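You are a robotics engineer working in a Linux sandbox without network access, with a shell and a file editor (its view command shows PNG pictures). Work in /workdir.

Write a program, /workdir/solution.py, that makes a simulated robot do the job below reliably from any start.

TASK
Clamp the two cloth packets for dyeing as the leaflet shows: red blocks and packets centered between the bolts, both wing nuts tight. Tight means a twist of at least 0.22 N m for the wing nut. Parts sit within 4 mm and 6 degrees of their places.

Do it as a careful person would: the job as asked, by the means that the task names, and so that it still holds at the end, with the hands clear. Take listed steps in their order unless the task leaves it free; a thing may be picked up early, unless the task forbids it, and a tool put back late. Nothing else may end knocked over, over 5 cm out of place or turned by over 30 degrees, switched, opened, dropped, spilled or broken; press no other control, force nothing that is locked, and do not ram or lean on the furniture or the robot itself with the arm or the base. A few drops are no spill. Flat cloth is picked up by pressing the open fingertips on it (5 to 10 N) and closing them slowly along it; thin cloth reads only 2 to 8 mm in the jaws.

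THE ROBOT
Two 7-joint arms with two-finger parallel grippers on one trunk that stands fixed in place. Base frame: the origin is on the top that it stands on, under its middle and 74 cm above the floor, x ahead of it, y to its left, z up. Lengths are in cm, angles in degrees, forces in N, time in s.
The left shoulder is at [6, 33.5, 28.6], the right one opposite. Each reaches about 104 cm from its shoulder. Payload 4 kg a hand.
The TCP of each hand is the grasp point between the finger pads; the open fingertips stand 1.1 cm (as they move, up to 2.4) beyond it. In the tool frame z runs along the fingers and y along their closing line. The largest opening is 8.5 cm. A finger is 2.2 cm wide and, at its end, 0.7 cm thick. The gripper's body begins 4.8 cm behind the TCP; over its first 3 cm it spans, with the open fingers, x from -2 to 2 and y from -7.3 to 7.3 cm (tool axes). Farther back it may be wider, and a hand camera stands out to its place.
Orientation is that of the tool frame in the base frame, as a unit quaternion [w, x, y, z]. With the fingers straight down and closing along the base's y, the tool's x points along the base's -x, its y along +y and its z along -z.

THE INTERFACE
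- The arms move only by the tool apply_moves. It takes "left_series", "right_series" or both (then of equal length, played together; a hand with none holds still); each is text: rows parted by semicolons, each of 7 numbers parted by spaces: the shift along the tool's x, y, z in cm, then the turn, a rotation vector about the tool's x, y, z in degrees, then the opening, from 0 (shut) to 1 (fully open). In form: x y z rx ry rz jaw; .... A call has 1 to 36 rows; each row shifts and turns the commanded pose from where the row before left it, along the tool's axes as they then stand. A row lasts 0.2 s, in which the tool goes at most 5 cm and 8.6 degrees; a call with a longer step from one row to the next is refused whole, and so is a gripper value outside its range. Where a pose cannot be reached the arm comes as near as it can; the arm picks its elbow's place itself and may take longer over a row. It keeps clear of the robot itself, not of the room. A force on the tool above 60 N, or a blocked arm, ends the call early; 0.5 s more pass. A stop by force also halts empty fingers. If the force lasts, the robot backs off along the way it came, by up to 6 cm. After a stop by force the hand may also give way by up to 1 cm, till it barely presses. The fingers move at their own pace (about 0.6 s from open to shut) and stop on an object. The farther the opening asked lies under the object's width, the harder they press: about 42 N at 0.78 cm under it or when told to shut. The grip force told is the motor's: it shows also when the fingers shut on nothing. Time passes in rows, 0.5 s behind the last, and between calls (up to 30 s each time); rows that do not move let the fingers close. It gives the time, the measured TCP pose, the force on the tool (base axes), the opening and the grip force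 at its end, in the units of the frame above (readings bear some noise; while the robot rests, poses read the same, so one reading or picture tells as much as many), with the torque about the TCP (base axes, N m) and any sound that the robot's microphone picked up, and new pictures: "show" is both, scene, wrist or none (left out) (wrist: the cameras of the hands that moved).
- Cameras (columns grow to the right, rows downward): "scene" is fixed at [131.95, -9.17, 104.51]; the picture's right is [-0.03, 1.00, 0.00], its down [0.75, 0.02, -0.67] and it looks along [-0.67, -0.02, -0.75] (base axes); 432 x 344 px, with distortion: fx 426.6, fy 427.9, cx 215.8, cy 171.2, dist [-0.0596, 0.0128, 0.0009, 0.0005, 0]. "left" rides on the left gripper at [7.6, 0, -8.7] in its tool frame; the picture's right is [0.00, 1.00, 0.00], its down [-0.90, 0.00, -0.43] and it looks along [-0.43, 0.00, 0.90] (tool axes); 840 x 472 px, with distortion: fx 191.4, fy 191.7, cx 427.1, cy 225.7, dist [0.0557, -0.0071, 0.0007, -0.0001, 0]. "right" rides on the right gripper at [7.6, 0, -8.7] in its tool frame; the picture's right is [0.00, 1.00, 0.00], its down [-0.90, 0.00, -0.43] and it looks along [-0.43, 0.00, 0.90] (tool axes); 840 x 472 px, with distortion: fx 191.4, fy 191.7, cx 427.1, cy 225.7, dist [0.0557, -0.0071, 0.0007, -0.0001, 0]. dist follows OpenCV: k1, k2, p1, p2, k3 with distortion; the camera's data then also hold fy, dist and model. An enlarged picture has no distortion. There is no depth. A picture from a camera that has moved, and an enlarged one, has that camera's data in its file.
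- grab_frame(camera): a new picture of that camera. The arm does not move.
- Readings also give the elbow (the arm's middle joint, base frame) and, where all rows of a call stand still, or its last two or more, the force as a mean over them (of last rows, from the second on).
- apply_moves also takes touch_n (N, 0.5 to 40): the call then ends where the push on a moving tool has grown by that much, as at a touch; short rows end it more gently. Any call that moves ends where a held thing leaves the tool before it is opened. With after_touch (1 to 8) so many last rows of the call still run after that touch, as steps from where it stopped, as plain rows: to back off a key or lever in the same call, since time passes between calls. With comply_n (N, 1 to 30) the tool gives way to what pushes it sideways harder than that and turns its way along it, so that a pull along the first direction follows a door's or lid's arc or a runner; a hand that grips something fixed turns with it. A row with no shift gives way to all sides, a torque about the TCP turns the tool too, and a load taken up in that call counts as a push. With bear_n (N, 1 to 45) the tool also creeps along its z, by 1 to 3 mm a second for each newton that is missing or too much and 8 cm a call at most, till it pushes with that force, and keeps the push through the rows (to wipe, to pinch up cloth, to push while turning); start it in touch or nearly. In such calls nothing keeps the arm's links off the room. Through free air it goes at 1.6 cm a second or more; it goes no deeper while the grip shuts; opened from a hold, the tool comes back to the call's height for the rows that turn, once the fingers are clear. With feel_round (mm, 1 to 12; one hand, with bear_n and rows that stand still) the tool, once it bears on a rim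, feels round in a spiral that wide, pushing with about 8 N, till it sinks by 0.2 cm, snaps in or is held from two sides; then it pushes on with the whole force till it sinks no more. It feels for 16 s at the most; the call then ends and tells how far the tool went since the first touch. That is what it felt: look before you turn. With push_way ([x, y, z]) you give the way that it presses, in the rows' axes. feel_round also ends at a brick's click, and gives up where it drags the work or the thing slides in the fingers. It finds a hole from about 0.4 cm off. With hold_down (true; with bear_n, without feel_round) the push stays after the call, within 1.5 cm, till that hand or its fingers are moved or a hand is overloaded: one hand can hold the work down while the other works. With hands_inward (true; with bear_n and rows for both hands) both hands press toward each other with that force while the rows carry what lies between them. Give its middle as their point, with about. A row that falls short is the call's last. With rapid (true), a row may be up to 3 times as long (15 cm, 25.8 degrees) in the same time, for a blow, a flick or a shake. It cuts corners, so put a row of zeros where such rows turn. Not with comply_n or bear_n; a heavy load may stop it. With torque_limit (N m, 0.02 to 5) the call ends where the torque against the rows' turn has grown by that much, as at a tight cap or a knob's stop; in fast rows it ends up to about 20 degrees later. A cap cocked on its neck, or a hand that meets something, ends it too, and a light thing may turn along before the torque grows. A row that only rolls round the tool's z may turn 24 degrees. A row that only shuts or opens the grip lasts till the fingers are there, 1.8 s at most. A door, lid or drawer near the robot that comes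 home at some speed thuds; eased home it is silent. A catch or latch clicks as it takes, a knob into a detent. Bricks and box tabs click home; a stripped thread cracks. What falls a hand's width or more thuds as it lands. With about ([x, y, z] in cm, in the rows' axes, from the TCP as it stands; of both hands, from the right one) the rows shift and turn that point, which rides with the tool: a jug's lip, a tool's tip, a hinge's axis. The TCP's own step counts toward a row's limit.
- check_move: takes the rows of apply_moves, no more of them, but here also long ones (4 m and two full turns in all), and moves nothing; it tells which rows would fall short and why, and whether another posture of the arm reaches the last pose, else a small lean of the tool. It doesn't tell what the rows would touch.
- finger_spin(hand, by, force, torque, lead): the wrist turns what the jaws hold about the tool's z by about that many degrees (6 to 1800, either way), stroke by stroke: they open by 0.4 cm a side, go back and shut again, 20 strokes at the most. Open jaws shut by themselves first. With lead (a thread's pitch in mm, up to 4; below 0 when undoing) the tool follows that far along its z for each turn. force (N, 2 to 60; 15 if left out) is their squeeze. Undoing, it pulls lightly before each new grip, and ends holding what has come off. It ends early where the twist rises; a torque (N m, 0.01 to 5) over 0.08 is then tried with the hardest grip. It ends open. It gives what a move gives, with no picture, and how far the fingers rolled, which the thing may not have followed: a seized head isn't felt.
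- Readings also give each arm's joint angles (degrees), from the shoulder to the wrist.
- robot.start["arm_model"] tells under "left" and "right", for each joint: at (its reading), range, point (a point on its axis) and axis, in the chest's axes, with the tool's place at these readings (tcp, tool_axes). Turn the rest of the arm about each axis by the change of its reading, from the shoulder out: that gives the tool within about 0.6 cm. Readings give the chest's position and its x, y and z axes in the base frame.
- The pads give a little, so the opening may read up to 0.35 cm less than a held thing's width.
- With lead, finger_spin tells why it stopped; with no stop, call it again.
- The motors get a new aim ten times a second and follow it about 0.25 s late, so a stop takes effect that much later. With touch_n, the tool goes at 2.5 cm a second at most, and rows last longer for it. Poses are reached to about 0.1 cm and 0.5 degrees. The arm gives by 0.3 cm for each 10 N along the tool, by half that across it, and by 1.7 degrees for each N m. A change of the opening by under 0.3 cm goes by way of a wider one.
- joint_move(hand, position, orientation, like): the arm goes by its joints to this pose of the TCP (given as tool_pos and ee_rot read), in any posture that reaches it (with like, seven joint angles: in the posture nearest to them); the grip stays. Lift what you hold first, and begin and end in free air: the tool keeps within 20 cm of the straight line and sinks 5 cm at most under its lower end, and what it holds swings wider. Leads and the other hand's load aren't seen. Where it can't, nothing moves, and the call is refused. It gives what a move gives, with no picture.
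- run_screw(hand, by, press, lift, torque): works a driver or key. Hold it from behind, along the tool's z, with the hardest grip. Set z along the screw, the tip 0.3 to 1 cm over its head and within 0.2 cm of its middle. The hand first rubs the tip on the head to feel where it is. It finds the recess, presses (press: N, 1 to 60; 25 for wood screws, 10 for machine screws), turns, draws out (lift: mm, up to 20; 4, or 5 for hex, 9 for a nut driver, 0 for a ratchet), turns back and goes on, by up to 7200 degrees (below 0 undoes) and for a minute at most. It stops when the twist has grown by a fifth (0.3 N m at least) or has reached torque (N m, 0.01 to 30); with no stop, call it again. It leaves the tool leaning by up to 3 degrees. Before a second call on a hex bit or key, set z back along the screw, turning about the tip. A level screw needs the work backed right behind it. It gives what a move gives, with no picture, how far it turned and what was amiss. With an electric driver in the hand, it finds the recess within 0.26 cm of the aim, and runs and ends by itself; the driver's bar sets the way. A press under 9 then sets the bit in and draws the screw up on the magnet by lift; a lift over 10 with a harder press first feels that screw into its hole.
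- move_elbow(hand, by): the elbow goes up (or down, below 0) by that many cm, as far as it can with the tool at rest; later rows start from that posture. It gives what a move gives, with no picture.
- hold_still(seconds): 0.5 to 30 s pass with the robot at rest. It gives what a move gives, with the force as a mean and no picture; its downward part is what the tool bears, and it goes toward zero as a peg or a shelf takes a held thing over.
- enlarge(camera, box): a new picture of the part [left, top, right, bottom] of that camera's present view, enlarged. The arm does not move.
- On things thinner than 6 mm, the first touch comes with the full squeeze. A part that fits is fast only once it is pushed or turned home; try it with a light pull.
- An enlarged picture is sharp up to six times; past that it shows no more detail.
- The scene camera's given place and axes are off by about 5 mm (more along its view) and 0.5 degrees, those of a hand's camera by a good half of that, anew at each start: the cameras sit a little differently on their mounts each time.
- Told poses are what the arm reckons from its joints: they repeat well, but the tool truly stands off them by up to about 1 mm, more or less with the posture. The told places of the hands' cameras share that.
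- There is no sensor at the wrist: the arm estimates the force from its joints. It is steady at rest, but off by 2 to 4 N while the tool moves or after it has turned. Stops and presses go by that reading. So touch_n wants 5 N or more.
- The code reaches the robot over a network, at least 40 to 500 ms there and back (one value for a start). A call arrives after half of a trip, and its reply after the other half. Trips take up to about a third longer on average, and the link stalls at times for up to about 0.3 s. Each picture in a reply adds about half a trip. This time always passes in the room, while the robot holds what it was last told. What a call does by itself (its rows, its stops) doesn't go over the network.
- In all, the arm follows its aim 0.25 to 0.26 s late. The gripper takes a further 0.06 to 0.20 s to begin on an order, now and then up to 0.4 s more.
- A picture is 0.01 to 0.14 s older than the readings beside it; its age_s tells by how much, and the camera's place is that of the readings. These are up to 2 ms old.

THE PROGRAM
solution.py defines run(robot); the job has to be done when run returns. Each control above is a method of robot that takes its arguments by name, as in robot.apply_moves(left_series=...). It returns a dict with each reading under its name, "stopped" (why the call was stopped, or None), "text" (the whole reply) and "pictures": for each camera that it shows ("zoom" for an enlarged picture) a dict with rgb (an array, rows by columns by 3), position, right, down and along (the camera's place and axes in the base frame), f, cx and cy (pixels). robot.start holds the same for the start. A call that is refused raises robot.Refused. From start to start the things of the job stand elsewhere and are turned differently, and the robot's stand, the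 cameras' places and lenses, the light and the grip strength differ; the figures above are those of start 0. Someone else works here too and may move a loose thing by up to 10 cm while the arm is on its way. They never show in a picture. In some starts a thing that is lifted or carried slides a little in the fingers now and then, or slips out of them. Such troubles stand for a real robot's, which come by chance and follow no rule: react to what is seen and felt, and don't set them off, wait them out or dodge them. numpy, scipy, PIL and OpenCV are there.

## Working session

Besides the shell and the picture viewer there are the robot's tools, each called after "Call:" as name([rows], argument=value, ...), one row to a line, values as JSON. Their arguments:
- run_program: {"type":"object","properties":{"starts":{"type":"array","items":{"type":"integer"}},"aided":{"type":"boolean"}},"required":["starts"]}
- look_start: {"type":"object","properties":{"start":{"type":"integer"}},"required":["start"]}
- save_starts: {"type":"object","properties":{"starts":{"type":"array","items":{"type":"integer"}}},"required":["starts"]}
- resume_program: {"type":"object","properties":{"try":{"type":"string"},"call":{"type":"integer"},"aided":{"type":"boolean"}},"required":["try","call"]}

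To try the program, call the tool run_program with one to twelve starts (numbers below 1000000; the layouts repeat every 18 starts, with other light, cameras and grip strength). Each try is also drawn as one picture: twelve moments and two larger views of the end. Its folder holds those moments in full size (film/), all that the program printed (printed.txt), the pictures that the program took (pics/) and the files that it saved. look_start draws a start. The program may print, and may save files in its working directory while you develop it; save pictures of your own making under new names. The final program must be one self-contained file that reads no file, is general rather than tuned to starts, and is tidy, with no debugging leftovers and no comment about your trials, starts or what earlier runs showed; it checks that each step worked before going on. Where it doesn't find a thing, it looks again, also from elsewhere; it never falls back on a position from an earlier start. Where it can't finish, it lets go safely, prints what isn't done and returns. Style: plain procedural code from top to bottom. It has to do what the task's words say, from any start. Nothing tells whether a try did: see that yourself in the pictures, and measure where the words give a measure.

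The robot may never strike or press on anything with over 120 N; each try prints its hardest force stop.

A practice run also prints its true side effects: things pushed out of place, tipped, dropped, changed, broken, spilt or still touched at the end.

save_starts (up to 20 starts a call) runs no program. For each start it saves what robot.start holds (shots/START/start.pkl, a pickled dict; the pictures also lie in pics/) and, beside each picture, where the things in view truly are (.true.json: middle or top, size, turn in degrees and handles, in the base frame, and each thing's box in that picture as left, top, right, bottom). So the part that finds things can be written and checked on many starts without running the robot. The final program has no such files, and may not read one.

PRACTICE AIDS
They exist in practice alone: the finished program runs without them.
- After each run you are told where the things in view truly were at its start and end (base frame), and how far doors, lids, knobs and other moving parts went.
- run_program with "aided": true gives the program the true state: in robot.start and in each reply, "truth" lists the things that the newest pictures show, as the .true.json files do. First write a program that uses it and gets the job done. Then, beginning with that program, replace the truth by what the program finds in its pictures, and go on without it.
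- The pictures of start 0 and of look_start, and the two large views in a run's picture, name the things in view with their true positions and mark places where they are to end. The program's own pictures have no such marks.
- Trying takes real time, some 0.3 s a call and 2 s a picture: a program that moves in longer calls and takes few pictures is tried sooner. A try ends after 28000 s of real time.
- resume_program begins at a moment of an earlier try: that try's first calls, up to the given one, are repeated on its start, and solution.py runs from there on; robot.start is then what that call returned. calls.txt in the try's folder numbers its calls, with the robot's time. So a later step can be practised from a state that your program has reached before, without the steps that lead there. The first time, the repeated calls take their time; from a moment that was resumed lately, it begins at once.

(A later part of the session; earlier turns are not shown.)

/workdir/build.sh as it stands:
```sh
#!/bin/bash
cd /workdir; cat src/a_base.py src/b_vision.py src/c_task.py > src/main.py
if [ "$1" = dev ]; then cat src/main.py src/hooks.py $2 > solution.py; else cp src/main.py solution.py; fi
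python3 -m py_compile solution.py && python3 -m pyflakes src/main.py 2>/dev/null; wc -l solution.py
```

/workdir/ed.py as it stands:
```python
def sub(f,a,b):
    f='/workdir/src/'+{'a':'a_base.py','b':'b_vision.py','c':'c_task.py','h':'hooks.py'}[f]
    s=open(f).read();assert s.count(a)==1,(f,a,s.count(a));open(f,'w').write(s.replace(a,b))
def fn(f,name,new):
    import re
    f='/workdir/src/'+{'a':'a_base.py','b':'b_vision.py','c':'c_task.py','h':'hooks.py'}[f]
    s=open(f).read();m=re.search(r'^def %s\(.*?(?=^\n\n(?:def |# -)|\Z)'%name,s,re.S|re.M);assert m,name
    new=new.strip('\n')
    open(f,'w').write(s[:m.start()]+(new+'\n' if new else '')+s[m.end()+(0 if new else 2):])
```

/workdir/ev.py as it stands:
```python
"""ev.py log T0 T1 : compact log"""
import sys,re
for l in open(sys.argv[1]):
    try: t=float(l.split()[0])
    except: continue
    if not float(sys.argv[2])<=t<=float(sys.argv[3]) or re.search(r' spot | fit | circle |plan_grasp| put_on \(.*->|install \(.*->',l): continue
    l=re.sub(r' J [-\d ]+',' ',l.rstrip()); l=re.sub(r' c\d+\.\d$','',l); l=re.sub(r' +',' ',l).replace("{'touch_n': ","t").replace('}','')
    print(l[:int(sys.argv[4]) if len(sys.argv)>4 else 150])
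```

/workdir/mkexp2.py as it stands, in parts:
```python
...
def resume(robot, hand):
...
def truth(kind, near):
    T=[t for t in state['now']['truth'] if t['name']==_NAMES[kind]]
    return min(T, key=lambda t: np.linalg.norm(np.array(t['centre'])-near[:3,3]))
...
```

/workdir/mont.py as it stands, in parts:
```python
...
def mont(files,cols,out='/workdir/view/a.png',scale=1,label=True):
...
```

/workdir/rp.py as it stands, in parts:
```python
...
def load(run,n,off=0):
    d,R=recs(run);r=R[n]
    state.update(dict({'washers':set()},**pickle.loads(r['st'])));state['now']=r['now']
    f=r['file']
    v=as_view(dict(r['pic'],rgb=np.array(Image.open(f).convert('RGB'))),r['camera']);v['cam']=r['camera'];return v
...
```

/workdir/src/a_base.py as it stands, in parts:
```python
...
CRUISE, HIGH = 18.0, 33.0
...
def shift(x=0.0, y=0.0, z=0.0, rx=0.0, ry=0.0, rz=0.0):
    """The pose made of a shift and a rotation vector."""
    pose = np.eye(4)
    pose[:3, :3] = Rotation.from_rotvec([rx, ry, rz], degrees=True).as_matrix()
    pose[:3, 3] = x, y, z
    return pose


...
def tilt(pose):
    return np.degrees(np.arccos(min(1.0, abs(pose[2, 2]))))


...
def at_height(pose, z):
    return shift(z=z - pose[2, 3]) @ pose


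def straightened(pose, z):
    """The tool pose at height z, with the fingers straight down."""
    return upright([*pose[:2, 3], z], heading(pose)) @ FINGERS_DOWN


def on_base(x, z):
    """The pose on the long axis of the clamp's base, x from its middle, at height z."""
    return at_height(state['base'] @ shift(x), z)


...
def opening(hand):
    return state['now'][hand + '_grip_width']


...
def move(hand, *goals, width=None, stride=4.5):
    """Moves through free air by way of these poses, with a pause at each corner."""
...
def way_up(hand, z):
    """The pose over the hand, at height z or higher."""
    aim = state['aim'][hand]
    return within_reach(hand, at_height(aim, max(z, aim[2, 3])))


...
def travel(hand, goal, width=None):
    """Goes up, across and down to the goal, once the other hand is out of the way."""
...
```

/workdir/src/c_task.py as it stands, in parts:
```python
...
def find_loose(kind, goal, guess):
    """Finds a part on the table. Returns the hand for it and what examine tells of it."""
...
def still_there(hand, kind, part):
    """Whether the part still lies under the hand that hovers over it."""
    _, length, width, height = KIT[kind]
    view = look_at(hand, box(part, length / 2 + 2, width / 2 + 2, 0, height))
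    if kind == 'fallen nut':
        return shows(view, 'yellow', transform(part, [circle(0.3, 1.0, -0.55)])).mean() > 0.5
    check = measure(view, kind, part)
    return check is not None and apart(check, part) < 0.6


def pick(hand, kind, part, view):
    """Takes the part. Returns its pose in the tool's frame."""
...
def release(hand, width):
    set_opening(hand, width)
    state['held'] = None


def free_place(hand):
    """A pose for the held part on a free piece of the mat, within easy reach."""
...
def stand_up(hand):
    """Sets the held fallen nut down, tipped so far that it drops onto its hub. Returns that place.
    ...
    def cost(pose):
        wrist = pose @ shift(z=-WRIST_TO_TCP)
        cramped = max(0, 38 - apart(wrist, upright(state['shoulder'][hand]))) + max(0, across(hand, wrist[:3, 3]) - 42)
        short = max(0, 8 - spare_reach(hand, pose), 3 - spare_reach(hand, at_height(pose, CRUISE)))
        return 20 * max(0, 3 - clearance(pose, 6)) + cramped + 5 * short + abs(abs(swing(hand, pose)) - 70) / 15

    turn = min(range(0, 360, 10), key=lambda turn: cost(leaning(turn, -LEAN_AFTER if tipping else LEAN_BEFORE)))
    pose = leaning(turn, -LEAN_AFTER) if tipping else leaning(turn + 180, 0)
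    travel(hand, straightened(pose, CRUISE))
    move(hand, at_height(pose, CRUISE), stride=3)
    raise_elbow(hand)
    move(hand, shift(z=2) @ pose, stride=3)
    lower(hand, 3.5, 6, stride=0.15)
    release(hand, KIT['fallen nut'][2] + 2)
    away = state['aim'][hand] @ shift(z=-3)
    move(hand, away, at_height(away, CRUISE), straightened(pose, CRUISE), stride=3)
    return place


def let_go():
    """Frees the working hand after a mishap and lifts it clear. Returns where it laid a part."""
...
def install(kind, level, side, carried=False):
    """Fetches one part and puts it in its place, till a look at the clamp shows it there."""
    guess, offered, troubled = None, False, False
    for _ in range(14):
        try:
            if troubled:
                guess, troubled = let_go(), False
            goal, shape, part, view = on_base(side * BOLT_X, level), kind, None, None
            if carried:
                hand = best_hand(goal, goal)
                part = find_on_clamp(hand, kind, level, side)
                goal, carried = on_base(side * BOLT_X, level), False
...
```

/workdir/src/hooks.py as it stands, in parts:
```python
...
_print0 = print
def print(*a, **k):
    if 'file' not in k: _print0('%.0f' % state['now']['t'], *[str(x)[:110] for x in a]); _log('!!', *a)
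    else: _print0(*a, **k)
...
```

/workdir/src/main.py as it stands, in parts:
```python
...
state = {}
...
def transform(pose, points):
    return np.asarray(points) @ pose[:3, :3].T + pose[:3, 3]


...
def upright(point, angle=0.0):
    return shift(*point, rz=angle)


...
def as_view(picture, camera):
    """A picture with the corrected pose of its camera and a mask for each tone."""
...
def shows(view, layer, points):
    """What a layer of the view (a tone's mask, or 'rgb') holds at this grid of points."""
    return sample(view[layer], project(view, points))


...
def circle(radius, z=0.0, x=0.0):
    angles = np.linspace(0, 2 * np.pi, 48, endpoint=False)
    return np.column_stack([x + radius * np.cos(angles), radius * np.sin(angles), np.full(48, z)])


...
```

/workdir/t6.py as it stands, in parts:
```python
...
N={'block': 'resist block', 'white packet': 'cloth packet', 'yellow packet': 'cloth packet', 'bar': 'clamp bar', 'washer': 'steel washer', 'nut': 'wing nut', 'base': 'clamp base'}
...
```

```bash
cd /workdir && python3 ev.py runs/041_start416/log.txt 510 830 200 | grep -v "let_go ()" | cut -c1-200; ls runs/041_start416/pics | sed -n 1,400p | tr '\n' ' ' | cut -c1-2500
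```

```text
 512.9 #234 l 15 D[45.19 7.14 17.98|h-33.8 t0.6] w 5.4 F [-0.6, -0.4, 0.8] Tz 0.01 
 512.9 measure (view235 nut [51.52 3.04 10.94|h90.3 t0.0]) -> [51.48 3.10 10.94|h-85.8 t0.0] 
 518.1 #236 l 15 D[51.41 3.03 17.02|h71.8 t0.7] w 5.4 F [-0.2, 0.6, 0.1] Tz -0.2 
 519.7 #238 l 1 D[51.49 3.08 17.00|h71.8 t0.7] w 5.4 F [-0.5, 0.2, -0.3] Tz -0.03 
 522.3 #239 l 9 t8 D[51.48 3.16 13.72|h71.8 t0.7] w 5.4 F [-0.1, 0.5, 0.0] Tz 0.14 
 522.3 reach_nut (left 1) -> None {1: np.float64(10.94110982525579)
 522.3 run_down (1) -> None 
 522.3 == install (nut 11.65 -1)
 528.2 #241 l 17 D[56.19 1.25 17.99|h-32.5 t0.4] w 5.4 F [0.5, -1.0, -0.7] Tz -0.06 
 528.2 measure (view242 fallen nut [62.78 -2.99 1.10|h0.0 t0.0]) -> [62.67 -4.07 1.10|h-8.0 t0.0] 
 531.4 #243 l 8 D[62.76 -4.16 7.10|h-7.9 t6.3] w 5.4 F [0.5, -0.9, 0.3] Tz 0.08 
 531.4 still_there (left fallen nut [62.67 -4.07 1.10|h-8.0 t0.0]) -> True 
 533.0 #245 l 1 D[62.77 -4.11 6.94|h-7.9 t6.3] w 5.4 F [0.2, -0.4, -0.6] Tz 0.14 
 535.7 #246 l 9 t8 D[62.77 -4.09 3.45|h-7.9 t6.3] w 5.4 F [-1.0, -0.2, -0.5] Tz -0.18 
 537.5 #247 l 2 D[62.93 -4.12 4.05|h-7.9 t6.2] w 1.48 F [-0.1, -0.3, 4.9] Tz -0.06 
 537.5 !! Trying again: the fingers did not close well on the fallen nut
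 539.4 #248 l 2 D[62.92 -4.13 4.06|h-7.9 t6.2] w 2.96 F [0.0, -1.2, -0.9] Tz -0.16 
 541.0 #249 l 4 D[61.97 -3.57 17.54|h-8.0 t6.1] w 2.96 F [0.3, -1.2, -0.6] Tz -0.21 
 545.0 #251 l 8 D[52.44 1.66 18.03|h-34.4 t0.4] w 2.96 F [-0.3, -1.2, 1.8] Tz -0.12 
 545.0 measure (view252 fallen nut [57.88 -3.39 1.10|h0.0 t0.0]) -> [58.51 -2.42 1.10|h151.4 t0.0] 
 548.5 #253 l 7 D[58.79 -2.60 7.06|h-28.7 t12.4] w 5.48 F [0.5, -0.4, 0.2] Tz -0.11 
 548.5 still_there (left fallen nut [58.51 -2.42 1.10|h151.4 t0.0]) -> False 
 548.5 !! Trying again: the fallen nut is no longer where it was
 551.4 #255 l 3 D[58.75 -2.48 17.84|h-28.7 t12.3] w 5.48 F [1.1, -0.4, -0.2] Tz -0.2 
 555.1 #257 l 5 D[52.56 1.76 17.91|h-34.3 t0.4] w 5.48 F [1.5, -0.3, -1.1] Tz -0.19 
 555.1 measure (view258 fallen nut [59.08 -1.49 1.10|h0.0 t0.0]) -> [58.49 -2.39 1.10|h151.5 t0.0] 
 559.3 #259 l 7 D[58.86 -2.64 7.13|h-28.5 t12.1] w 5.48 F [0.3, -0.3, 0.6] Tz -0.35 
 559.3 still_there (left fallen nut [58.49 -2.39 1.10|h151.5 t0.0]) -> False 
 559.3 !! Trying again: the fallen nut is no longer where it was
 562.0 #261 l 3 D[58.82 -2.42 17.86|h-28.5 t12.2] w 5.48 F [0.2, -1.7, 1.1] Tz -0.11 
 566.3 #263 l 5 D[52.70 1.78 18.04|h-34.3 t0.6] w 5.48 F [0.5, -1.2, -0.2] Tz -0.08 
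 566.3 measure (view264 fallen nut [59.08 -1.49 1.10|h0.0 t0.0]) -> [58.56 -2.39 1.10|h151.4 t0.0] 
 569.8 #265 l 7 D[58.91 -2.59 7.05|h-28.5 t12.2] w 5.48 F [0.1, -0.5, 0.6] Tz -0.06 
 569.8 still_there (left fallen nut [58.56 -2.39 1.10|h151.4 t0.0]) -> False 
 569.8 !! Trying again: the fallen nut is no longer where it was
 571.9 #267 l 3 D[58.82 -2.54 17.96|h-28.5 t12.1] w 5.48 F [1.2, 0.1, 0.3] Tz -0.23 
 575.7 #269 l 5 D[52.57 1.73 17.97|h-34.3 t0.5] w 5.48 F [0.2, 0.0, 0.0] Tz -0.1 
 575.7 measure (view270 fallen nut [59.08 -1.49 1.10|h0.0 t0.0]) -> [58.51 -2.42 1.10|h151.3 t0.0] 
 579.2 #271 l 7 D[58.80 -2.60 6.96|h-28.7 t12.2] w 5.48 F [0.2, 0.1, -0.5] Tz -0.16 
 579.2 still_there (left fallen nut [58.51 -2.42 1.10|h151.3 t0.0]) -> False 
 579.2 !! Trying again: the fallen nut is no longer where it was
 581.5 #273 l 3 D[58.76 -2.53 18.04|h-28.8 t12.1] w 5.48 F [0.1, -1.1, 0.1] Tz -0.15 
 585.2 #275 l 5 D[52.30 1.51 17.98|h-34.4 t0.5] w 5.48 F [-0.2, -0.9, -0.2] Tz -0.21 
 585.2 measure (view276 fallen nut [57.88 -3.39 1.10|h0.0 t0.0]) -> [58.52 -2.36 1.10|h151.2 t0.0] 
 588.7 #277 l 7 D[58.84 -2.49 7.03|h-28.9 t12.2] w 5.48 F [0.7, -0.6, -0.7] Tz -0.11 
 588.7 still_there (left fallen nut [58.52 -2.36 1.10|h151.2 t0.0]) -> True 
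 591.9 #279 l 9 t8 D[58.90 -2.55 3.59|h-29.0 t12.2] w 5.48 F [2.5, -0.5, 1.5] Tz 0.04 
 593.4 #280 l 2 D[58.83 -2.62 3.60|h-28.8 t12.3] w 3.96 F [0.7, 0.8, 0.9] Tz -0.05 
 595.0 #281 l 3 t10 D[58.79 -2.57 4.53|h-28.8 t12.3] w 3.96 F [-0.7, 0.1, -0.2] Tz 0.11 
 596.2 #282 l 2 D[58.92 -2.56 7.39|h-28.8 t12.3] w 3.96 F [-0.2, 1.0, -0.2] Tz 0.06 
 596.2 pick (left fallen nut [58.52 -2.36 1.10|h151.2 t0.0] view276) -> D[0.15 0.00 2.53|h-180.0 t12.0] 
 597.8 #283 l 4 D[58.80 -2.48 17.94|h-28.8 t12.3] w 3.96 F [-0.6, 0.1, -1.9] Tz 0.16 
 597.8 free_place (left) -> [62.53 -2.40 1.10|h151.3 t0.0] 
 602.7 #286 l 14 D[62.47 -2.79 17.88|h-108.6 t0.5] w 3.96 F [-0.1, 2.0, 1.6] Tz -0.2 
 603.7 #287 l 1 D[62.47 -2.80 17.90|h-108.6 t0.5] w 3.96 F [0.0, 2.0, 1.5] Tz -0.28 
 605.5 #288 l 4 D[62.43 -2.79 6.83|h-108.5 t0.5] w 3.96 F [-1.2, 1.8, 0.6] Tz -0.1 
 611.2 #289 l 24 t6 D[62.41 -2.84 3.71|h-108.5 t0.5] w 3.96 F [-0.7, -0.6, 4.5] Tz 0.1 
 613.0 #290 l 2 D[62.40 -2.83 3.70|h-108.6 t0.5] w 5.84 F [1.3, -1.4, -0.7] Tz 0.07 
 615.5 #291 l 8 D[62.45 -2.78 17.98|h-108.6 t0.5] w 5.84 F [1.1, -1.1, 0.2] Tz -0.11 
 615.5 stand_up (left) -> [62.53 -2.40 1.10|h151.3 t0.0] 
 618.7 #292 l 12 D[56.19 1.67 17.97|h-32.4 t0.4] w 5.84 F [2.2, -2.4, -0.5] Tz 0.27 
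 618.7 measure (view293 fallen nut [62.13 -3.60 1.10|h0.0 t0.0]) -> [62.28 -3.14 1.10|h72.8 t0.0] 
 624.3 #294 l 21 D[62.66 -2.36 7.16|h72.9 t30.6] w 5.44 F [0.4, -0.8, 0.0] Tz 0.21 
 624.3 still_there (left fallen nut [62.28 -3.14 1.10|h72.8 t0.0]) -> True 
 625.9 #296 l 1 D[62.47 -2.26 6.98|h72.8 t30.5] w 5.44 F [0.4, -1.2, -0.2] Tz 0.13 
 627.0 #297 l 1 D[62.48 -2.27 7.10|h72.9 t30.3] w 5.44 F [0.2, -1.2, -0.4] Tz 0.12 
 629.6 #298 l 9 t8 D[62.46 -2.34 3.52|h72.9 t30.5] w 5.44 F [0.4, -1.2, 0.9] Tz 0.05 
 631.2 #299 l 2 D[62.50 -2.35 3.62|h72.9 t30.3] w 3.96 F [1.0, -1.0, 1.1] Tz -0.05 
 632.7 #300 l 3 t10 D[62.49 -2.35 4.50|h72.9 t30.3] w 3.96 F [0.1, 1.2, -0.5] Tz -0.13 
 633.9 #301 l 2 D[62.44 -2.35 7.39|h72.9 t30.3] w 3.96 F [-0.9, 0.7, -0.4] Tz -0.07 
 633.9 pick (left fallen nut [62.28 -3.14 1.10|h72.8 t0.0] view293) -> D[0.56 0.00 2.59|h0.0 t30.0] 
 635.5 #302 l 4 D[62.50 -2.26 17.92|h72.9 t30.4] w 3.96 F [-0.3, 1.0, -1.9] Tz 0.04 
 635.5 free_place (left) -> [62.53 -2.90 1.10|h72.6 t0.0] 
 638.8 #305 l 27 D[62.47 -1.97 17.88|h40.1 t24.4] w 3.96 F [0.2, -0.4, -0.8] Tz 0.13 
 638.8 !! Trying again: a move fell short
 638.8 == set_down (left)
 639.9 #306 l 1 D[61.86 -1.70 18.00|h40.1 t24.5] w 3.96 F [0.5, 0.0, -1.9] Tz -0.04 
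 639.9 free_place (left) -> [62.53 -1.90 1.10|h40.1 t0.0] 
 643.2 #309 l 6 D[61.80 -0.91 6.65|h40.3 t30.2] w 3.96 F [-1.2, 0.6, -1.9] Tz 0.15 
 647.9 #310 l 19 t6 D[61.78 -0.94 3.60|h40.3 t30.2] w 3.96 F [0.3, -0.2, 0.4] Tz -0.13 stopped in row 19 (left hand): the force on the tool changed by as much as was asked; the commanded pose now lies
 649.4 #311 l 2 D[61.79 -0.94 3.59|h40.3 t30.2] w 5.84 F [0.5, -0.5, 0.3] Tz -0.13 
 651.8 #312 l 4 D[61.16 -0.62 17.98|h40.3 t30.2] w 5.84 F [1.3, 1.4, -0.2] Tz 0.13 
 651.8 set_down (left) -> [62.53 -1.90 1.10|h40.1 t0.0] 
 653.6 #313 l 1 D[61.16 -0.61 17.96|h40.3 t30.2] w 5.84 F [1.3, 1.3, 0.1] Tz 0.04 
 657.4 #314 l 15 D[56.09 2.22 17.99|h-32.4 t0.2] w 5.84 F [2.1, -0.7, -0.1] Tz 0.05 
 657.4 measure (view315 fallen nut [62.13 -2.20 1.10|h0.0 t0.0]) -> [61.29 -1.38 1.10|h43.9 t0.0] 
 663.0 #316 l 17 D[61.90 -0.72 7.17|h43.9 t30.2] w 5.44 F [0.4, -0.2, -0.1] Tz -0.14 
 663.0 still_there (left fallen nut [61.29 -1.38 1.10|h43.9 t0.0]) -> True 
 667.1 #318 l 9 t8 D[61.90 -0.70 3.54|h43.8 t30.2] w 5.44 F [-0.3, 0.4, -0.5] Tz 0.03 
 668.7 #319 l 2 D[61.94 -0.69 3.59|h43.8 t30.2] w 3.96 F [-0.7, -0.1, -0.3] Tz 0.02 
 670.3 #320 l 3 t10 D[61.95 -0.70 4.45|h43.8 t30.1] w 3.96 F [0.5, -0.3, 0.5] Tz -0.03 
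 671.5 #321 l 2 D[61.91 -0.71 7.40|h43.8 t30.1] w 3.96 F [1.6, 0.2, -0.2] Tz -0.03 
 671.5 pick (left fallen nut [61.29 -1.38 1.10|h43.9 t0.0] view315) -> D[0.44 0.00 2.63|h0.0 t30.0] 
 673.4 #322 l 4 D[61.92 -0.64 18.09|h43.8 t30.2] w 3.96 F [1.1, -0.1, 0.0] Tz 0.14 
 673.4 free_place (left) -> [62.53 -1.40 1.10|h43.9 t0.0] 
 675.9 #325 l 23 D[61.93 -0.60 17.97|h39.1 t29.2] w 3.96 F [-0.6, 0.0, -0.6] Tz 0.04 
 675.9 !! Trying again: a move fell short
 675.9 == set_down (left)
 676.9 #326 l 1 D[61.28 -0.37 18.02|h39.3 t29.3] w 3.96 F [-0.4, 0.5, -0.7] Tz 0.14 
 676.9 free_place (left) -> [62.53 -0.90 1.10|h39.5 t0.0] 
 680.3 #329 l 6 D[61.96 0.17 6.65|h39.5 t29.8] w 3.96 F [1.4, 1.0, 1.1] Tz 0.08 
 685.1 #330 l 19 t6 D[61.97 0.14 3.60|h39.6 t29.8] w 3.96 F [-0.2, 0.0, -0.1] Tz 0.04 stopped in row 19 (left hand): the force on the tool changed by as much as was asked; the commanded pose now lies 
 686.7 #331 l 2 D[61.97 0.13 3.59|h39.6 t29.8] w 5.84 F [0.2, -0.4, -1.1] Tz 0.02 
 688.5 #332 l 4 D[61.30 0.36 17.91|h39.7 t29.8] w 5.84 F [-0.7, -0.6, -1.7] Tz 0.1 
 688.5 set_down (left) -> [62.53 -0.90 1.10|h39.5 t0.0] 
 689.5 #333 l 1 D[61.32 0.37 17.92|h39.6 t29.8] w 5.84 F [-0.4, -0.6, -0.9] Tz 0.08 
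 693.4 #334 l 15 D[56.03 3.00 18.03|h-31.3 t0.2] w 5.84 F [-1.0, -1.5, -1.6] Tz -0.06 
 693.4 measure (view335 fallen nut [61.93 -1.30 1.10|h0.0 t0.0]) -> [61.26 -0.40 1.10|h39.6 t0.0] 
 698.4 #336 l 17 D[61.85 0.28 7.13|h38.5 t30.3] w 5.44 F [-0.8, -1.0, -1.0] Tz 0.12 
 698.4 still_there (left fallen nut [61.26 -0.40 1.10|h39.6 t0.0]) -> True 
 701.6 #338 l 9 t8 D[61.83 0.30 3.72|h38.5 t30.3] w 5.44 F [0.6, 1.2, -0.3] Tz -0.02 
 703.4 #339 l 2 D[61.86 0.29 3.71|h38.4 t30.4] w 0.0 F [1.2, 1.2, -0.2] Tz 0.05 stopped in row 2 (left hand): the held thing left the tool; the commanded pose is now the measured one
 703.4 !! Trying again: the fingers did not close well on the fallen nut
 705.0 #340 l 2 D[61.92 0.24 3.81|h38.4 t30.4] w 1.44 F [1.8, -0.5, 1.3] Tz 0.06 
 706.6 #341 l 4 D[61.88 0.25 18.03|h38.5 t30.1] w 1.48 F [0.1, 0.4, -1.2] Tz -0.08 
 712.2 #343 l 15 D[54.76 0.74 18.09|h-33.9 t0.3] w 1.48 F [-0.6, 0.1, -2.1] Tz -0.22 
 712.2 measure (view344 fallen nut [61.38 -3.29 1.10|h0.0 t0.0]) -> [60.87 -2.23 1.10|h27.1 t0.0] 
 716.7 #345 l 14 D[61.37 -1.91 7.10|h27.0 t20.1] w 5.48 F [0.6, 0.8, -0.6] Tz 0.08 
 716.7 still_there (left fallen nut [60.87 -2.23 1.10|h27.1 t0.0]) -> True 
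 720.0 #347 l 9 t8 D[61.38 -1.92 3.59|h27.0 t20.0] w 5.48 F [0.0, -0.3, -1.0] Tz 0.0 
 722.1 #348 l 2 D[61.39 -1.91 3.62|h27.0 t20.0] w 3.92 F [-0.9, 0.2, -1.2] Tz -0.09 
 723.7 #349 l 3 t10 D[61.41 -1.94 4.55|h27.0 t20.0] w 3.92 F [0.9, -0.4, 0.8] Tz -0.19 
 724.9 #350 l 2 D[61.41 -1.95 7.47|h27.0 t20.0] w 3.92 F [0.8, -0.2, 0.9] Tz -0.03 
 724.9 pick (left fallen nut [60.87 -2.23 1.10|h27.1 t0.0] view344) -> D[0.29 0.00 2.58|h0.0 t20.0] 
 726.5 #351 l 4 D[60.41 -1.52 18.03|h27.0 t20.0] w 3.92 F [0.8, 0.4, -0.7] Tz 0.05 
 726.5 free_place (left) -> [62.53 -1.90 1.10|h27.0 t0.0] 
 733.9 #354 l 19 D[60.53 -1.22 17.87|h13.0 t17.3] w 3.92 F [-0.6, -0.4, 1.0] Tz 0.05 
 733.9 !! Trying again: a move fell short
 733.9 == set_down (left)
 735.0 #355 l 1 D[59.87 -0.79 18.07|h13.0 t17.3] w 3.92 F [-0.4, 0.6, 0.1] Tz 0.03 
 735.0 free_place (left) -> [62.53 -0.90 1.10|h13.1 t0.0] 
 738.3 #358 l 6 D[61.17 0.19 6.67|h12.9 t20.1] w 3.92 F [0.5, 0.7, 0.2] Tz 0.06 
 742.5 #359 ELBOW left D[61.14 0.16 6.69|h12.9 t19.9] [23.5, 76.7, -9.6, 18.6, -3.6, 100.4, -40.0] [43.7, 17.2, 38.41] None
 747.4 #360 l 19 t6 D[61.10 0.17 3.60|h12.9 t20.1] w 3.92 F [1.4, 0.8, 0.7] Tz 0.23 stopped in row 19 (left hand): the force on the tool changed by as much as was asked; the commanded pose now lies on
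 749.0 #361 l 2 D[61.10 0.17 3.59|h12.9 t20.1] w 5.88 F [1.6, 0.6, 0.1] Tz 0.28 
 750.6 #362 l 4 D[59.55 0.90 18.00|h12.9 t19.9] w 5.88 F [-0.2, 0.1, -0.1] Tz -0.02 
 750.6 set_down (left) -> [62.53 -0.90 1.10|h13.1 t0.0] 
 751.7 #363 l 1 D[59.58 0.91 17.97|h12.9 t20.1] w 5.88 F [-0.6, 0.0, 0.8] Tz 0.02 
 754.5 #364 l 10 D[56.05 3.06 17.98|h-31.4 t0.2] w 5.88 F [0.3, -0.1, 0.8] Tz 0.07 
 754.5 measure (view365 fallen nut [60.53 -1.00 1.10|h0.0 t0.0]) -> [60.44 0.03 1.10|h11.5 t0.0] 
 758.3 #366 l 11 D[60.81 0.13 7.00|h11.4 t12.3] w 5.48 F [0.2, -0.4, -0.4] Tz 0.01 
 758.3 still_there (left fallen nut [60.44 0.03 1.10|h11.5 t0.0]) -> True 
 761.6 #368 l 9 t8 D[60.87 0.08 3.63|h11.4 t12.1] w 5.48 F [0.3, -0.2, 0.3] Tz 0.11 
 763.2 #369 l 2 D[60.88 0.08 3.68|h11.3 t12.1] w 3.88 F [1.1, -0.3, 1.1] Tz -0.02 
 764.6 #370 l 3 t10 D[60.85 0.09 4.61|h11.4 t12.1] w 3.88 F [0.2, -0.1, -0.2] Tz 0.01 
 765.9 #371 l 2 D[60.87 0.06 7.40|h11.4 t12.1] w 1.48 F [0.5, 0.0, -0.8] Tz 0.07 
 765.9 pick (left fallen nut [60.44 0.03 1.10|h11.5 t0.0] view365) -> D[0.11 0.00 2.61|h0.0 t12.0] 
 767.5 #372 l 4 D[60.80 0.13 17.93|h11.3 t12.2] w 1.48 F [-0.1, -0.7, -1.9] Tz 0.16 
 767.5 free_place (left) -> [62.53 0.10 1.10|h11.3 t0.0] 
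 773.0 #375 l 17 D[62.90 1.97 18.00|h-98.5 t0.0] w 1.48 F [-0.4, 1.9, 0.2] Tz -0.07 
 775.4 #376 l 8 D[62.87 2.01 17.99|h-99.1 t62.2] w 1.48 F [-0.9, -1.0, 2.1] Tz -0.03 
 778.2 #377 ELBOW left D[62.88 1.96 18.00|h-99.4 t62.0] [0.0, 58.4, -7.8, 67.7, -58.5, 74.1, 122.5] [41.81, 33.51, 50.7] None
 780.0 #378 l 5 D[62.93 1.99 5.37|h-98.7 t62.1] w 1.48 F [-0.8, -0.8, 2.0] Tz -0.05 
 784.2 #379 l 24 t6 D[62.92 1.96 3.68|h-98.8 t62.0] w 1.48 F [-0.3, 0.2, 0.3] Tz 0.15 stopped in row 16 (left hand): the force on the tool changed by as much as was asked; the commanded pose now lies 
 786.0 #380 l 2 D[62.92 1.96 3.67|h-98.8 t62.0] w 5.92 F [-0.2, 0.1, -0.5] Tz 0.16 
 790.3 #381 l 16 D[62.79 2.01 17.96|h-98.8 t0.1] w 5.92 F [1.5, 2.7, -0.4] Tz 0.17 
 790.3 stand_up (left) -> [62.53 0.10 1.10|h11.3 t0.0] 
 793.3 #382 l 11 D[55.95 3.93 17.97|h-30.7 t0.3] w 5.92 F [0.8, 1.4, -2.3] Tz 0.03 
 793.3 measure (view383 fallen nut [62.73 0.50 1.10|h0.0 t0.0]) -> None 
 793.3 measure (view383 nut [62.73 0.50 1.10|h0.0 t0.0]) -> [62.73 0.47 1.10|h64.6 t0.0] 
 797.5 #384 l 13 D[62.73 0.52 7.23|h41.9 t0.1] w 3.12 F [1.0, 1.0, -2.2] Tz 0.2 
 799.7 #385 ELBOW left D[62.65 0.48 7.22|h41.9 t0.0] [35.3, 59.6, 14.6, 53.2, -13.5, 68.7, -64.8] [36.0, 12.41, 49.8] None
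 799.7 measure (view386 nut [62.73 0.47 1.10|h64.6 t0.0]) -> [62.67 0.46 1.10|h60.8 t0.0] 
 799.7 still_there (left nut [62.73 0.47 1.10|h64.6 t0.0]) -> True 
 803.0 #387 l 9 t8 D[62.72 0.48 3.72|h41.9 t0.2] w 3.12 F [1.2, -0.6, -0.1] Tz 0.3 
 804.7 #388 l 2 D[62.73 0.49 3.74|h41.9 t0.0] w 1.44 F [1.6, -0.8, -0.2] Tz 0.28 
 806.1 #389 l 3 t10 D[62.70 0.45 4.59|h41.9 t0.1] w 1.44 F [0.2, 0.1, -1.5] Tz -0.21 
 807.3 #390 l 2 D[62.68 0.47 7.52|h41.9 t0.1] w 1.44 F [-1.9, 1.6, 0.0] Tz -0.12 
 807.3 pick (left nut [62.73 0.47 1.10|h64.6 t0.0] view383) -> D[-0.01 0.00 2.64|h-22.5 t0.0] 
 807.3 == put_on (left nut 11.65 -1)
 811.6 #391 l 17 D[50.86 -17.11 15.60|h79.4 t0.2] w 1.44 F [-0.3, 1.5, 1.2] Tz -0.11 
 811.6 measure_held (view392 nut [50.86 -17.12 12.96|h101.9 t0.2]) -> [50.85 -17.19 12.89|h102.1 t0.2] cmd [-0.07 0.03 -0.07 0. 0. 0.13] 
 811.6 fix_bolt (view392 -1) -> True [51.41 -4.97 1.10|h90.3 t0.0] 
 814.2 #393 l 5 D[51.41 -12.87 14.88|h79.4 t0.1] w 1.44 F [-0.9, 1.6, -0.3] Tz -0.14 
 815.3 #394 l 1 D[51.41 -12.87 14.90|h79.0 t0.1] w 1.44 F [-0.7, 1.9, 0.0] Tz -0.16 
 816.3 #395 l 1 D[51.50 -12.94 14.74|h79.4 t0.1] w 1.44 F [-1.6, 2.3, 0.2] Tz -0.2 
 817.3 #396 l 1 D[51.45 -12.88 14.90|h79.4 t0.1] w 1.44 F [-1.5, 1.9, 0.0] Tz -0.11 
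 819.0 #397 l 2 D[51.46 -12.86 14.86|h79.4 t0.1] w 2.28 F [-1.4, 2.2, 0.1] Tz -0.15 
 824.3 #398 l 22 D[51.39 -12.98 14.47|h-171.1 t0.2] w 2.32 F [-2.7, 5.5, 2.4] Tz -0.37 
 825.9 #399 l 2 D[51.38 -12.98 14.47|h-170.8 t0.2] w 5.4 F [-2.8, 5.1, 2.7] Tz -0.44 
000_left.json 000_left.png 000_right.json 000_right.png 000_scene.json 000_scene.png 005_scene.json 005_scene.png 008_zoom.json 008_zoom.png 010_zoom.json 010_zoom.png 013_zoom.json 013_zoom.png 015_zoom.json 015_zoom.png 019_zoom.json 019_zoom.png 022_zoom.json 022_zoom.png 024_zoom.json 024_zoom.png 027_zoom.json 027_zoom.png 029_right.json 029_right.png 030_right.json 030_right.png 033_zoom.json 033_zoom.png 035_zoom.json 035_zoom.png 043_zoom.json 043_zoom.png 052_zoom.json 052_zoom.png 053_right.json 053_right.png 057_zoom.json 057_zoom.png 059_zoom.json 059_zoom.png 067_zoom.json 067_zoom.png 074_zoom.json 074_zoom.png 075_right.json 075_right.png 078_zoom.json 078_zoom.png 081_zoom.json 081_zoom.png 088_zoom.json 088_zoom.png 094_zoom.json 094_zoom.png 095_right.json 095_right.png 096_scene.json 096_scene.png 098_zoom.json 098_zoom.png 100_zoom.json 100_zoom.png 108_zoom.json 108_zoom.png 115_zoom.json 115_zoom.png 116_right.json 116_right.png 117_scene.json 117_scene.png 119_zoom.json 119_zoom.png 121_zoom.json 121_zoom.png 124_zoom.json 124_zoom.png 131_zoom.json 131_zoom.png 138_zoom.json 138_zoom.png 139_right.json 139_right.png 141_zoom.json 141_zoom.png 144_zoom.json 144_zoom.png 150_zoom.json 150_zoom.png 156_zoom.json 156_zoom.png 157_right.json 157_right.png 159_zoom.json 159_zoom.png 160_scene.json 160_scene.png 163_zoom.json 163_zoom.png 165_zoom.json 165_zoom.png 173_zoom.json 173_zoom.png 183_zoom.json 183_zoom.png 184_left.json 184_left.png 186_zoom.json 186_zoom.png 189_zoom.json 189_zoom.png 196_zoom.json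 196_zoom.png 199_left.json 199_left.png 200_scene.json 200_scene.png 205_zoom.json 205_zoom.png 207_zoom.json 207_zoom.png 208_left.json 208_left.png 210_zoom.json 210_zoom.png 213_zoom.json 213_zoom.png 219_left.json 219_left.png 220_scene.json 220_scene.png 224_left.json 224_left.png 226_zoom.json 226_zoom.png 228_zoom.json 228_zoom.png 236_zoom.json 236_zoom.png 243_zoom.json 243_zoom.png 245_zoom.json 245_zoom.png 247_zoom.json 247_zoom.png 274_zoom.json 274_zoom.png 276_zoom.json 276_zoom.png 279_left.json 279_left.png 282_zoom.json 282_zoom.png 284_zoom.json 284_zoom.png 290_left.json 290_left.png 292_zoom.json 292_zoom.png 294_zoom.json 294_zoom.png 296_left.json 296_left.png 298_zoom.json 298_zoom.png 301_zoom.json 301_zoom.png 303_left.json 303_left.png 305_zoom.json 305_zoom.png 307_zoom.json 307_zoom.png 309_left.json 309_left.png 311_zoom.json 311_zoom.png 313_zoom.json 313_zoom.png 315_left.json 315_left.png 317_zoom.js
```

```bash
cd /workdir && sed -n 155,180p runs/041_start416/calls.txt | tr '\n' ';'; echo; cat mont.py | head -30; ls -la runs/041_start416/pics | wc -l; python3 - <<'E'
import pickle
R=pickle.load(open('/workdir/runs/041_start416/rec.pkl','rb'))
print([(r['n'],r['camera']) for r in R][:90]); print(R[5]['pic'].keys())
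E
```

```text
155 323.6 s enlarge;156 327.1 s apply_moves;157 327.5 s enlarge;158 328.8 s apply_moves;159 331.4 s apply_moves;160 333.1 s apply_moves;161 334.5 s apply_moves;162 335.9 s apply_moves;163 342.9 s apply_moves;164 343.3 s enlarge;165 344.7 s apply_moves;166 345.1 s grab_frame;167 345.6 s grab_frame;168 347.9 s apply_moves;169 349.6 s apply_moves;170 350.6 s apply_moves;171 355.1 s apply_moves;172 355.4 s enlarge;173 357.9 s apply_moves;174 358.3 s enlarge;175 359.0 s grab_frame;176 362.5 s apply_moves;177 362.9 s enlarge;178 367.0 s apply_moves;179 367.4 s enlarge;180 370.3 s apply_moves;
import sys,glob,numpy as np
from PIL import Image,ImageDraw
def mont(files,cols,out='/workdir/view/a.png',scale=1,label=True):
    a=[Image.open(f).convert('RGB') if isinstance(f,str) else Image.fromarray(f) for f in files]
    a=[i.resize((int(i.width*scale),int(i.height*scale)),Image.LANCZOS) if scale!=1 else i for i in a]
    w=max(i.width for i in a);h=max(i.height for i in a);rows=-(-len(a)//cols)
    M=Image.new('RGB',(w*cols,h*rows));D=ImageDraw.Draw(M)
    for k,i in enumerate(a):
        M.paste(i,(k%cols*w,k//cols*h))
        if label and isinstance(files[k],str): D.text((k%cols*w+2,k//cols*h+2),files[k].replace('runs/','')[-40:],fill=(255,255,0))
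    M.save(out)
if __name__=='__main__':
    mont(sys.argv[3:],int(sys.argv[1]),scale=float(sys.argv[2]))
295
[(0, 'left'), (0, 'right'), (3, 'scene'), (5, 'left'), (7, 'left'), (9, 'left'), (11, 'left'), (14, 'right'), (16, 'right'), (18, 'right'), (20, 'right'), (22, 'right'), (23, 'right'), (25, 'right'), (27, 'right'), (33, 'right'), (40, 'right'), (41, 'right'), (44, 'right'), (46, 'right'), (52, 'right'), (57, 'right'), (58, 'right'), (60, 'right'), (62, 'right'), (68, 'right'), (73, 'right'), (74, 'right'), (75, 'scene'), (77, 'right'), (79, 'right'), (85, 'right'), (91, 'right'), (92, 'right'), (93, 'scene'), (95, 'right'), (97, 'right'), (99, 'right'), (105, 'right'), (111, 'right'), (112, 'right'), (114, 'right'), (116, 'right'), (122, 'right'), (127, 'right'), (128, 'right'), (130, 'right'), (131, 'scene'), (134, 'left'), (136, 'left'), (143, 'left'), (152, 'left'), (153, 'left'), (155, 'left'), (157, 'left'), (164, 'left'), (166, 'left'), (167, 'scene'), (172, 'left'), (174, 'left'), (175, 'left'), (177, 'left'), (179, 'left'), (185, 'left'), (186, 'scene'), (190, 'left'), (192, 'left'), (194, 'left'), (201, 'left'), (207, 'left'), (209, 'left'), (211, 'left'), (235, 'left'), (237, 'left'), (240, 'left'), (242, 'left'), (244, 'left'), (250, 'left'), (252, 'left'), (254, 'left'), (256, 'left'), (258, 'left'), (260, 'left'), (262, 'left'), (264, 'left'), (266, 'left'), (268, 'left'), (270, 'left'), (272, 'left'), (274, 'left')]
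dict_keys(['position', 'right', 'down', 'along', 'f', 'cx', 'cy', 'age_s'])
```

```bash
cd /workdir && cat > pic.py <<'E'
"""pic.py RUN COLS SCALE N... : montage of the pictures of these logged calls"""
import sys,glob,pickle
from mont import mont
def files(run):
    d=glob.glob('/workdir/runs/'+run+'*')[0]
    R=[r for r in pickle.load(open(d+'/rec.pkl','rb')) if r['n']>0]
    F=[f for f in sorted(glob.glob(d+'/pics/*.png'),key=lambda f:int(f.split('/')[-1].split('_')[0])) if not f.split('/')[-1].startswith('000')]
    assert len(R)==len(F),(len(R),len(F))
    return {r['n']:f for r,f in zip(R,F)}
if __name__=='__main__':
    F=files(sys.argv[1]); mont([F[int(n)] for n in sys.argv[4:]],int(sys.argv[2]),scale=float(sys.argv[3]))
E
python3 pic.py 041_start416 3 0.6 157 164 166 177 179 242 244 252 254
```

```text
(no output)
```

View /workdir/view/a.png

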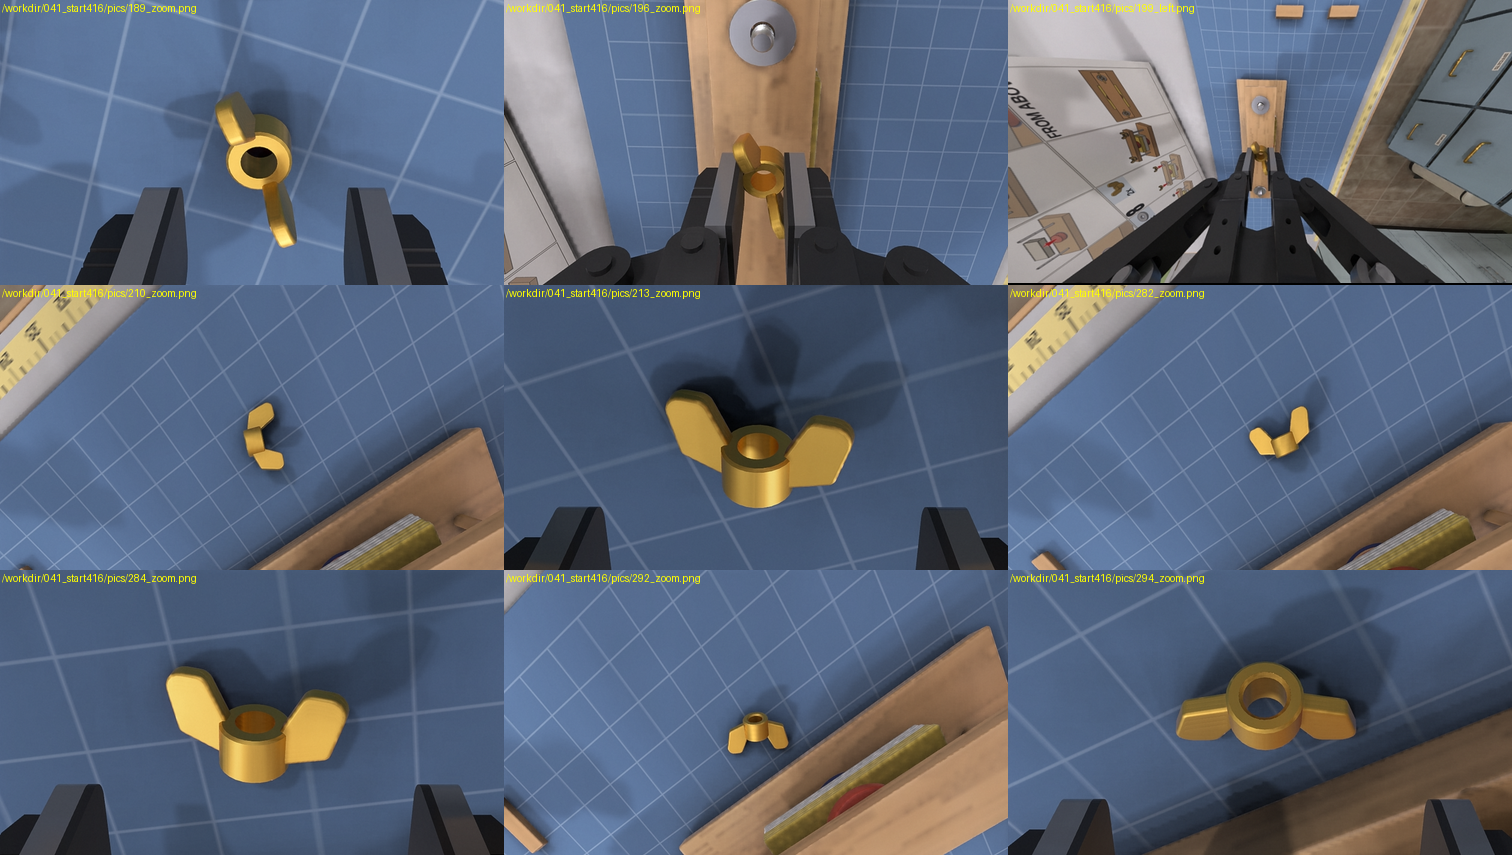

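```bash
cd /workdir && cat rp.py; python3 - <<'E'
import sys,pickle,glob,re,numpy as np
sys.path.insert(0,'/workdir/src'); sys.path.insert(0,'/workdir')
import main as M
from PIL import Image
from pic import files
for d in sorted(glob.glob('/workdir/runs/0[234]*')):
    try: L=open(d+'/log.txt').read().split('\n')
    except: continue
    hits=[]
    last=0
    for l in L:
        m=re.search(r'#(\d+) ',l)
        if m: last=int(m[1])
        m=re.search(r'still_there \((\w+) fallen nut \[(\S+) (\S+) (\S+)\|h(\S+) t\S+\) -> (\w+)',l)
        if m: hits.append((last+1,m))
    if not hits: continue
    try: F=files(d.split('/')[-1])
    except Exception as e: print(d[-14:],'skip',e); continue
    R={r['n']:r for r in pickle.load(open(d+'/rec.pkl','rb'))}
    for n,m in hits:
        if n not in R: continue
        r=R[n]; M.state.clear(); M.state.update(pickle.loads(r['st'])); M.state['now']=r['now']
        v=M.as_view(dict(r['pic'],rgb=np.array(Image.open(F[n]).convert('RGB'))),r['camera'])
        part=M.upright([float(m[i]) for i in (2,3,4)],float(m[5]))
        f=lambda rs: M.shows(v,'yellow',M.transform(part,[M.circle(x,1.0,-0.55) for x in rs])).mean()
        print(d[-14:],n,m[6],'%.2f %.2f %.2f'%(f([0.3]),f([0.3,0.6]),f([0.2,0.4,0.6,0.8])))
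E
```

```text
import sys,pickle,json,glob,os;sys.path.insert(0,'/workdir/src')
import main;from main import *
from PIL import Image
import mont
np.set_printoptions(precision=2,suppress=True,linewidth=200)
N={'block': 'resist block', 'white packet': 'cloth packet', 'yellow packet': 'cloth packet', 'bar': 'clamp bar', 'washer': 'steel washer', 'nut': 'wing nut', 'base': 'clamp base'}
_c={}
def recs(run):
    if run not in _c:
        d=glob.glob(f'/workdir/runs/{run}*')[0];R=pickle.load(open(d+'/rec.pkl','rb'))
        F=sorted(glob.glob(d+'/pics/*.json'),key=lambda f:int(os.path.basename(f).split('_')[0]));F=[f for f in F if 'true' not in f and not os.path.basename(f).startswith('000')]
        R=[r for r in R if r['n']];assert len(R)==len(F),(len(R),len(F))
        for r,f in zip(R,F): r['file']=f[:-4]+'png'
        _c[run]=(d,{r['n']:r for r in R})
    return _c[run]
def load(run,n,off=0):
    d,R=recs(run);r=R[n]
    state.update(dict({'washers':set()},**pickle.loads(r['st'])));state['now']=r['now']
    f=r['file']
    v=as_view(dict(r['pic'],rgb=np.array(Image.open(f).convert('RGB'))),r['camera']);v['cam']=r['camera'];return v
COL={'mat':(0,0,255),'white':(255,255,255),'wood':(160,90,30),'yellow':(255,255,0),'red':(255,0,0)}
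def labels(v):
    return np.uint8(np.clip(sum(v[k][...,None]*np.array(c) for k,c in COL.items()),0,255))
def draw(v,pose,kind,img=None,col=(0,255,0)):
    img=np.uint8(v['rgb']).copy() if img is None else img
    P,_=outline(v,pose,bodies(kind),holes(kind))
    for x,y in project(v,transform(pose,P)): cv2.circle(img,(int(x*8),int(y*8)),10,col,-1,cv2.LINE_AA,3)
    return img
def true(kind,near):
    T=[t for t in state['now'].get('truth') or [] if t['name']==N[kind]]
    return min(T,key=lambda t:np.linalg.norm(np.array(t['centre'])-near[:3,3])) if T else None
s/030_start371 250 True 1.00 0.83 0.80
s/030_start371 267 True 0.87 0.92 0.85
s/030_start371 283 True 1.00 0.95 0.83
s/030_start371 299 True 0.96 0.98 0.86
s/030_start371 310 True 0.80 0.69 0.72
s/030_start371 319 True 1.00 0.98 0.96
s/031_start374 282 True 1.00 1.00 0.92
s/032_start371 250 True 0.90 0.94 0.92
s/032_start371 263 True 0.77 0.88 0.91
s/033_start374 282 True 1.00 1.00 0.98
s/041_start416 179 True 1.00 1.00 0.99
s/041_start416 244 True 1.00 0.99 0.99
s/041_start416 254 False 0.36 0.65 0.69
s/041_start416 260 False 0.47 0.70 0.66
s/041_start416 266 False 0.35 0.66 0.68
s/041_start416 272 False 0.38 0.66 0.68
s/041_start416 278 True 0.54 0.75 0.68
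s/041_start416 295 True 1.00 1.00 1.00
s/041_start416 317 True 1.00 1.00 1.00
s/041_start416 337 True 1.00 1.00 1.00
s/041_start416 346 True 1.00 1.00 1.00
s/041_start416 367 True 1.00 1.00 0.97
```

```bash
cd /workdir && python3 - <<'E'
from ed import *
sub('c',"""        return shows(view, 'yellow', transform(part, [circle(0.3, 1.0, -0.55)])).mean() > 0.5
""","""        return shows(view, 'yellow', transform(part, [circle(radius, 1.0, -0.55) for radius in (0.3, 0.6)])).mean() > 0.45
""")
sub('c',"""    travel(hand, straightened(pose, CRUISE))
    move(hand, at_height(pose, CRUISE), stride=3)
""","""    move(hand, straightened(state['aim'][hand], CRUISE), stride=3)
    travel(hand, straightened(pose, CRUISE))
    move(hand, at_height(pose, CRUISE), stride=3)
""")
sub('c',"for _ in range(14):","for _ in range(20):")
E
awk 'length>120' src/*.py | grep -v _log | head
cat > dev/e4.py <<'E'
_so=set_opening
GRIP=[0]
def set_opening(hand,width):
    _so(hand, GRIP[0] if width==0 and GRIP[1] else width)
GRIP.append(False)
def experiment(robot):
    resume(robot,'left')
    guess=upright([62.67,-4.07,1.1])
    goal=on_base(-8,11.65)
    for i in range(14):
        GRIP[0]=(3.6,0)[i%2]
        try:
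            hand,shape,part,view=find_loose('nut',goal,guess)
            GRIP[1]=shape=='fallen nut'
            t=truth('nut',part)
            held=pick(hand,shape,part,view)
            w=opening(hand); f=state['now'][hand+'_gripper_force']
            if shape=='fallen nut':
                guess=stand_up(hand)
                u=truth('nut',guess)
                _print0(i,GRIP[0],'tilt',t['tilt'],'lean %.0f'%tilt(held),held[0,0]>0,'w',w,f,'-> tilt',u['tilt'])
            else:
                place=free_place(hand)
                travel(hand, shift(z=5)@place@shift(rx=(80,-70,100)[i%3])@np.linalg.inv(held) if False else shift(z=4)@place@shift(rx=(35,-35)[i%2])@np.linalg.inv(held))
                release(hand,4); move(hand,way_up(hand,CRUISE)); guess=place
                _print0(i,'dropped -> tilt',truth('nut',place)['tilt'])
        except (RuntimeError,robot.Refused) as e:
            _print0(i,GRIP[0],'FAIL',str(e)[:80]); GRIP[1]=False; guess=let_go()
E
python3 mkexp2.py dev/e4.py 041_start416:240
```

```text
        return shows(view, 'yellow', transform(part, [circle(radius, 1.0, -0.55) for radius in (0.3, 0.6)])).mean() > 0.45
        if v[2, 2] < 0: n = numbers(v @ FINGERS_DOWN); return 'D[%.2f %.2f %.2f|h%.1f t%.1f]' % (*v[:3, 3], heading(v), tilt(v))
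_NAMES = {'block': 'resist block', 'white packet': 'cloth packet', 'yellow packet': 'cloth packet', 'bar': 'clamp bar', 'washer': 'steel washer', 'nut': 'wing nut', 'fallen nut': 'wing nut', 'base': 'clamp base'}
                 [l for l in r['text'].split('\n') if not l.startswith(('left', 'right', 'chest', 't:', 'stopped'))] or '')
        s = sorted((t['name'][-6:], *t['centre'], t.get('yaw'), t.get('tilt')) for t in r['truth'] if t['name'] in _NAMES.values())
    _REC.append(dict(n=_N[0], camera=camera, pic={k: x for k, x in picture.items() if k != 'rgb'}, now={k: x for k, x in state['now'].items() if k not in ('pictures', 'text', 'arm_model')},
                     st=_pk.dumps({k: state[k] for k in ('base', 'mat', 'top', 'nuts', 'washers', 'held', 'mount', 'mat_tone', 'shoulder')})))
        if name == 'measure_held': x = 'cm' + ('d ' + str(numbers(between(a[2], r))) if r is not None else '') + ' ' + _true(a[1], a[2])
        if name in ('fix_base', 'fix_bolt', 'calibrate', 'sight_bolt'): x = _fmt(state['base']) + ' ' + _true('base', state['base'])
for _n in 'still_there free_place install run_down tighten set_down stand_up put_on let_go calibrate measure measure_held fix_base fix_bolt find_mat fit find_circle spot plan_grasp pick reach_nut torque hold_base turn_nut find_on_clamp'.split(): _wrap(_n)
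```

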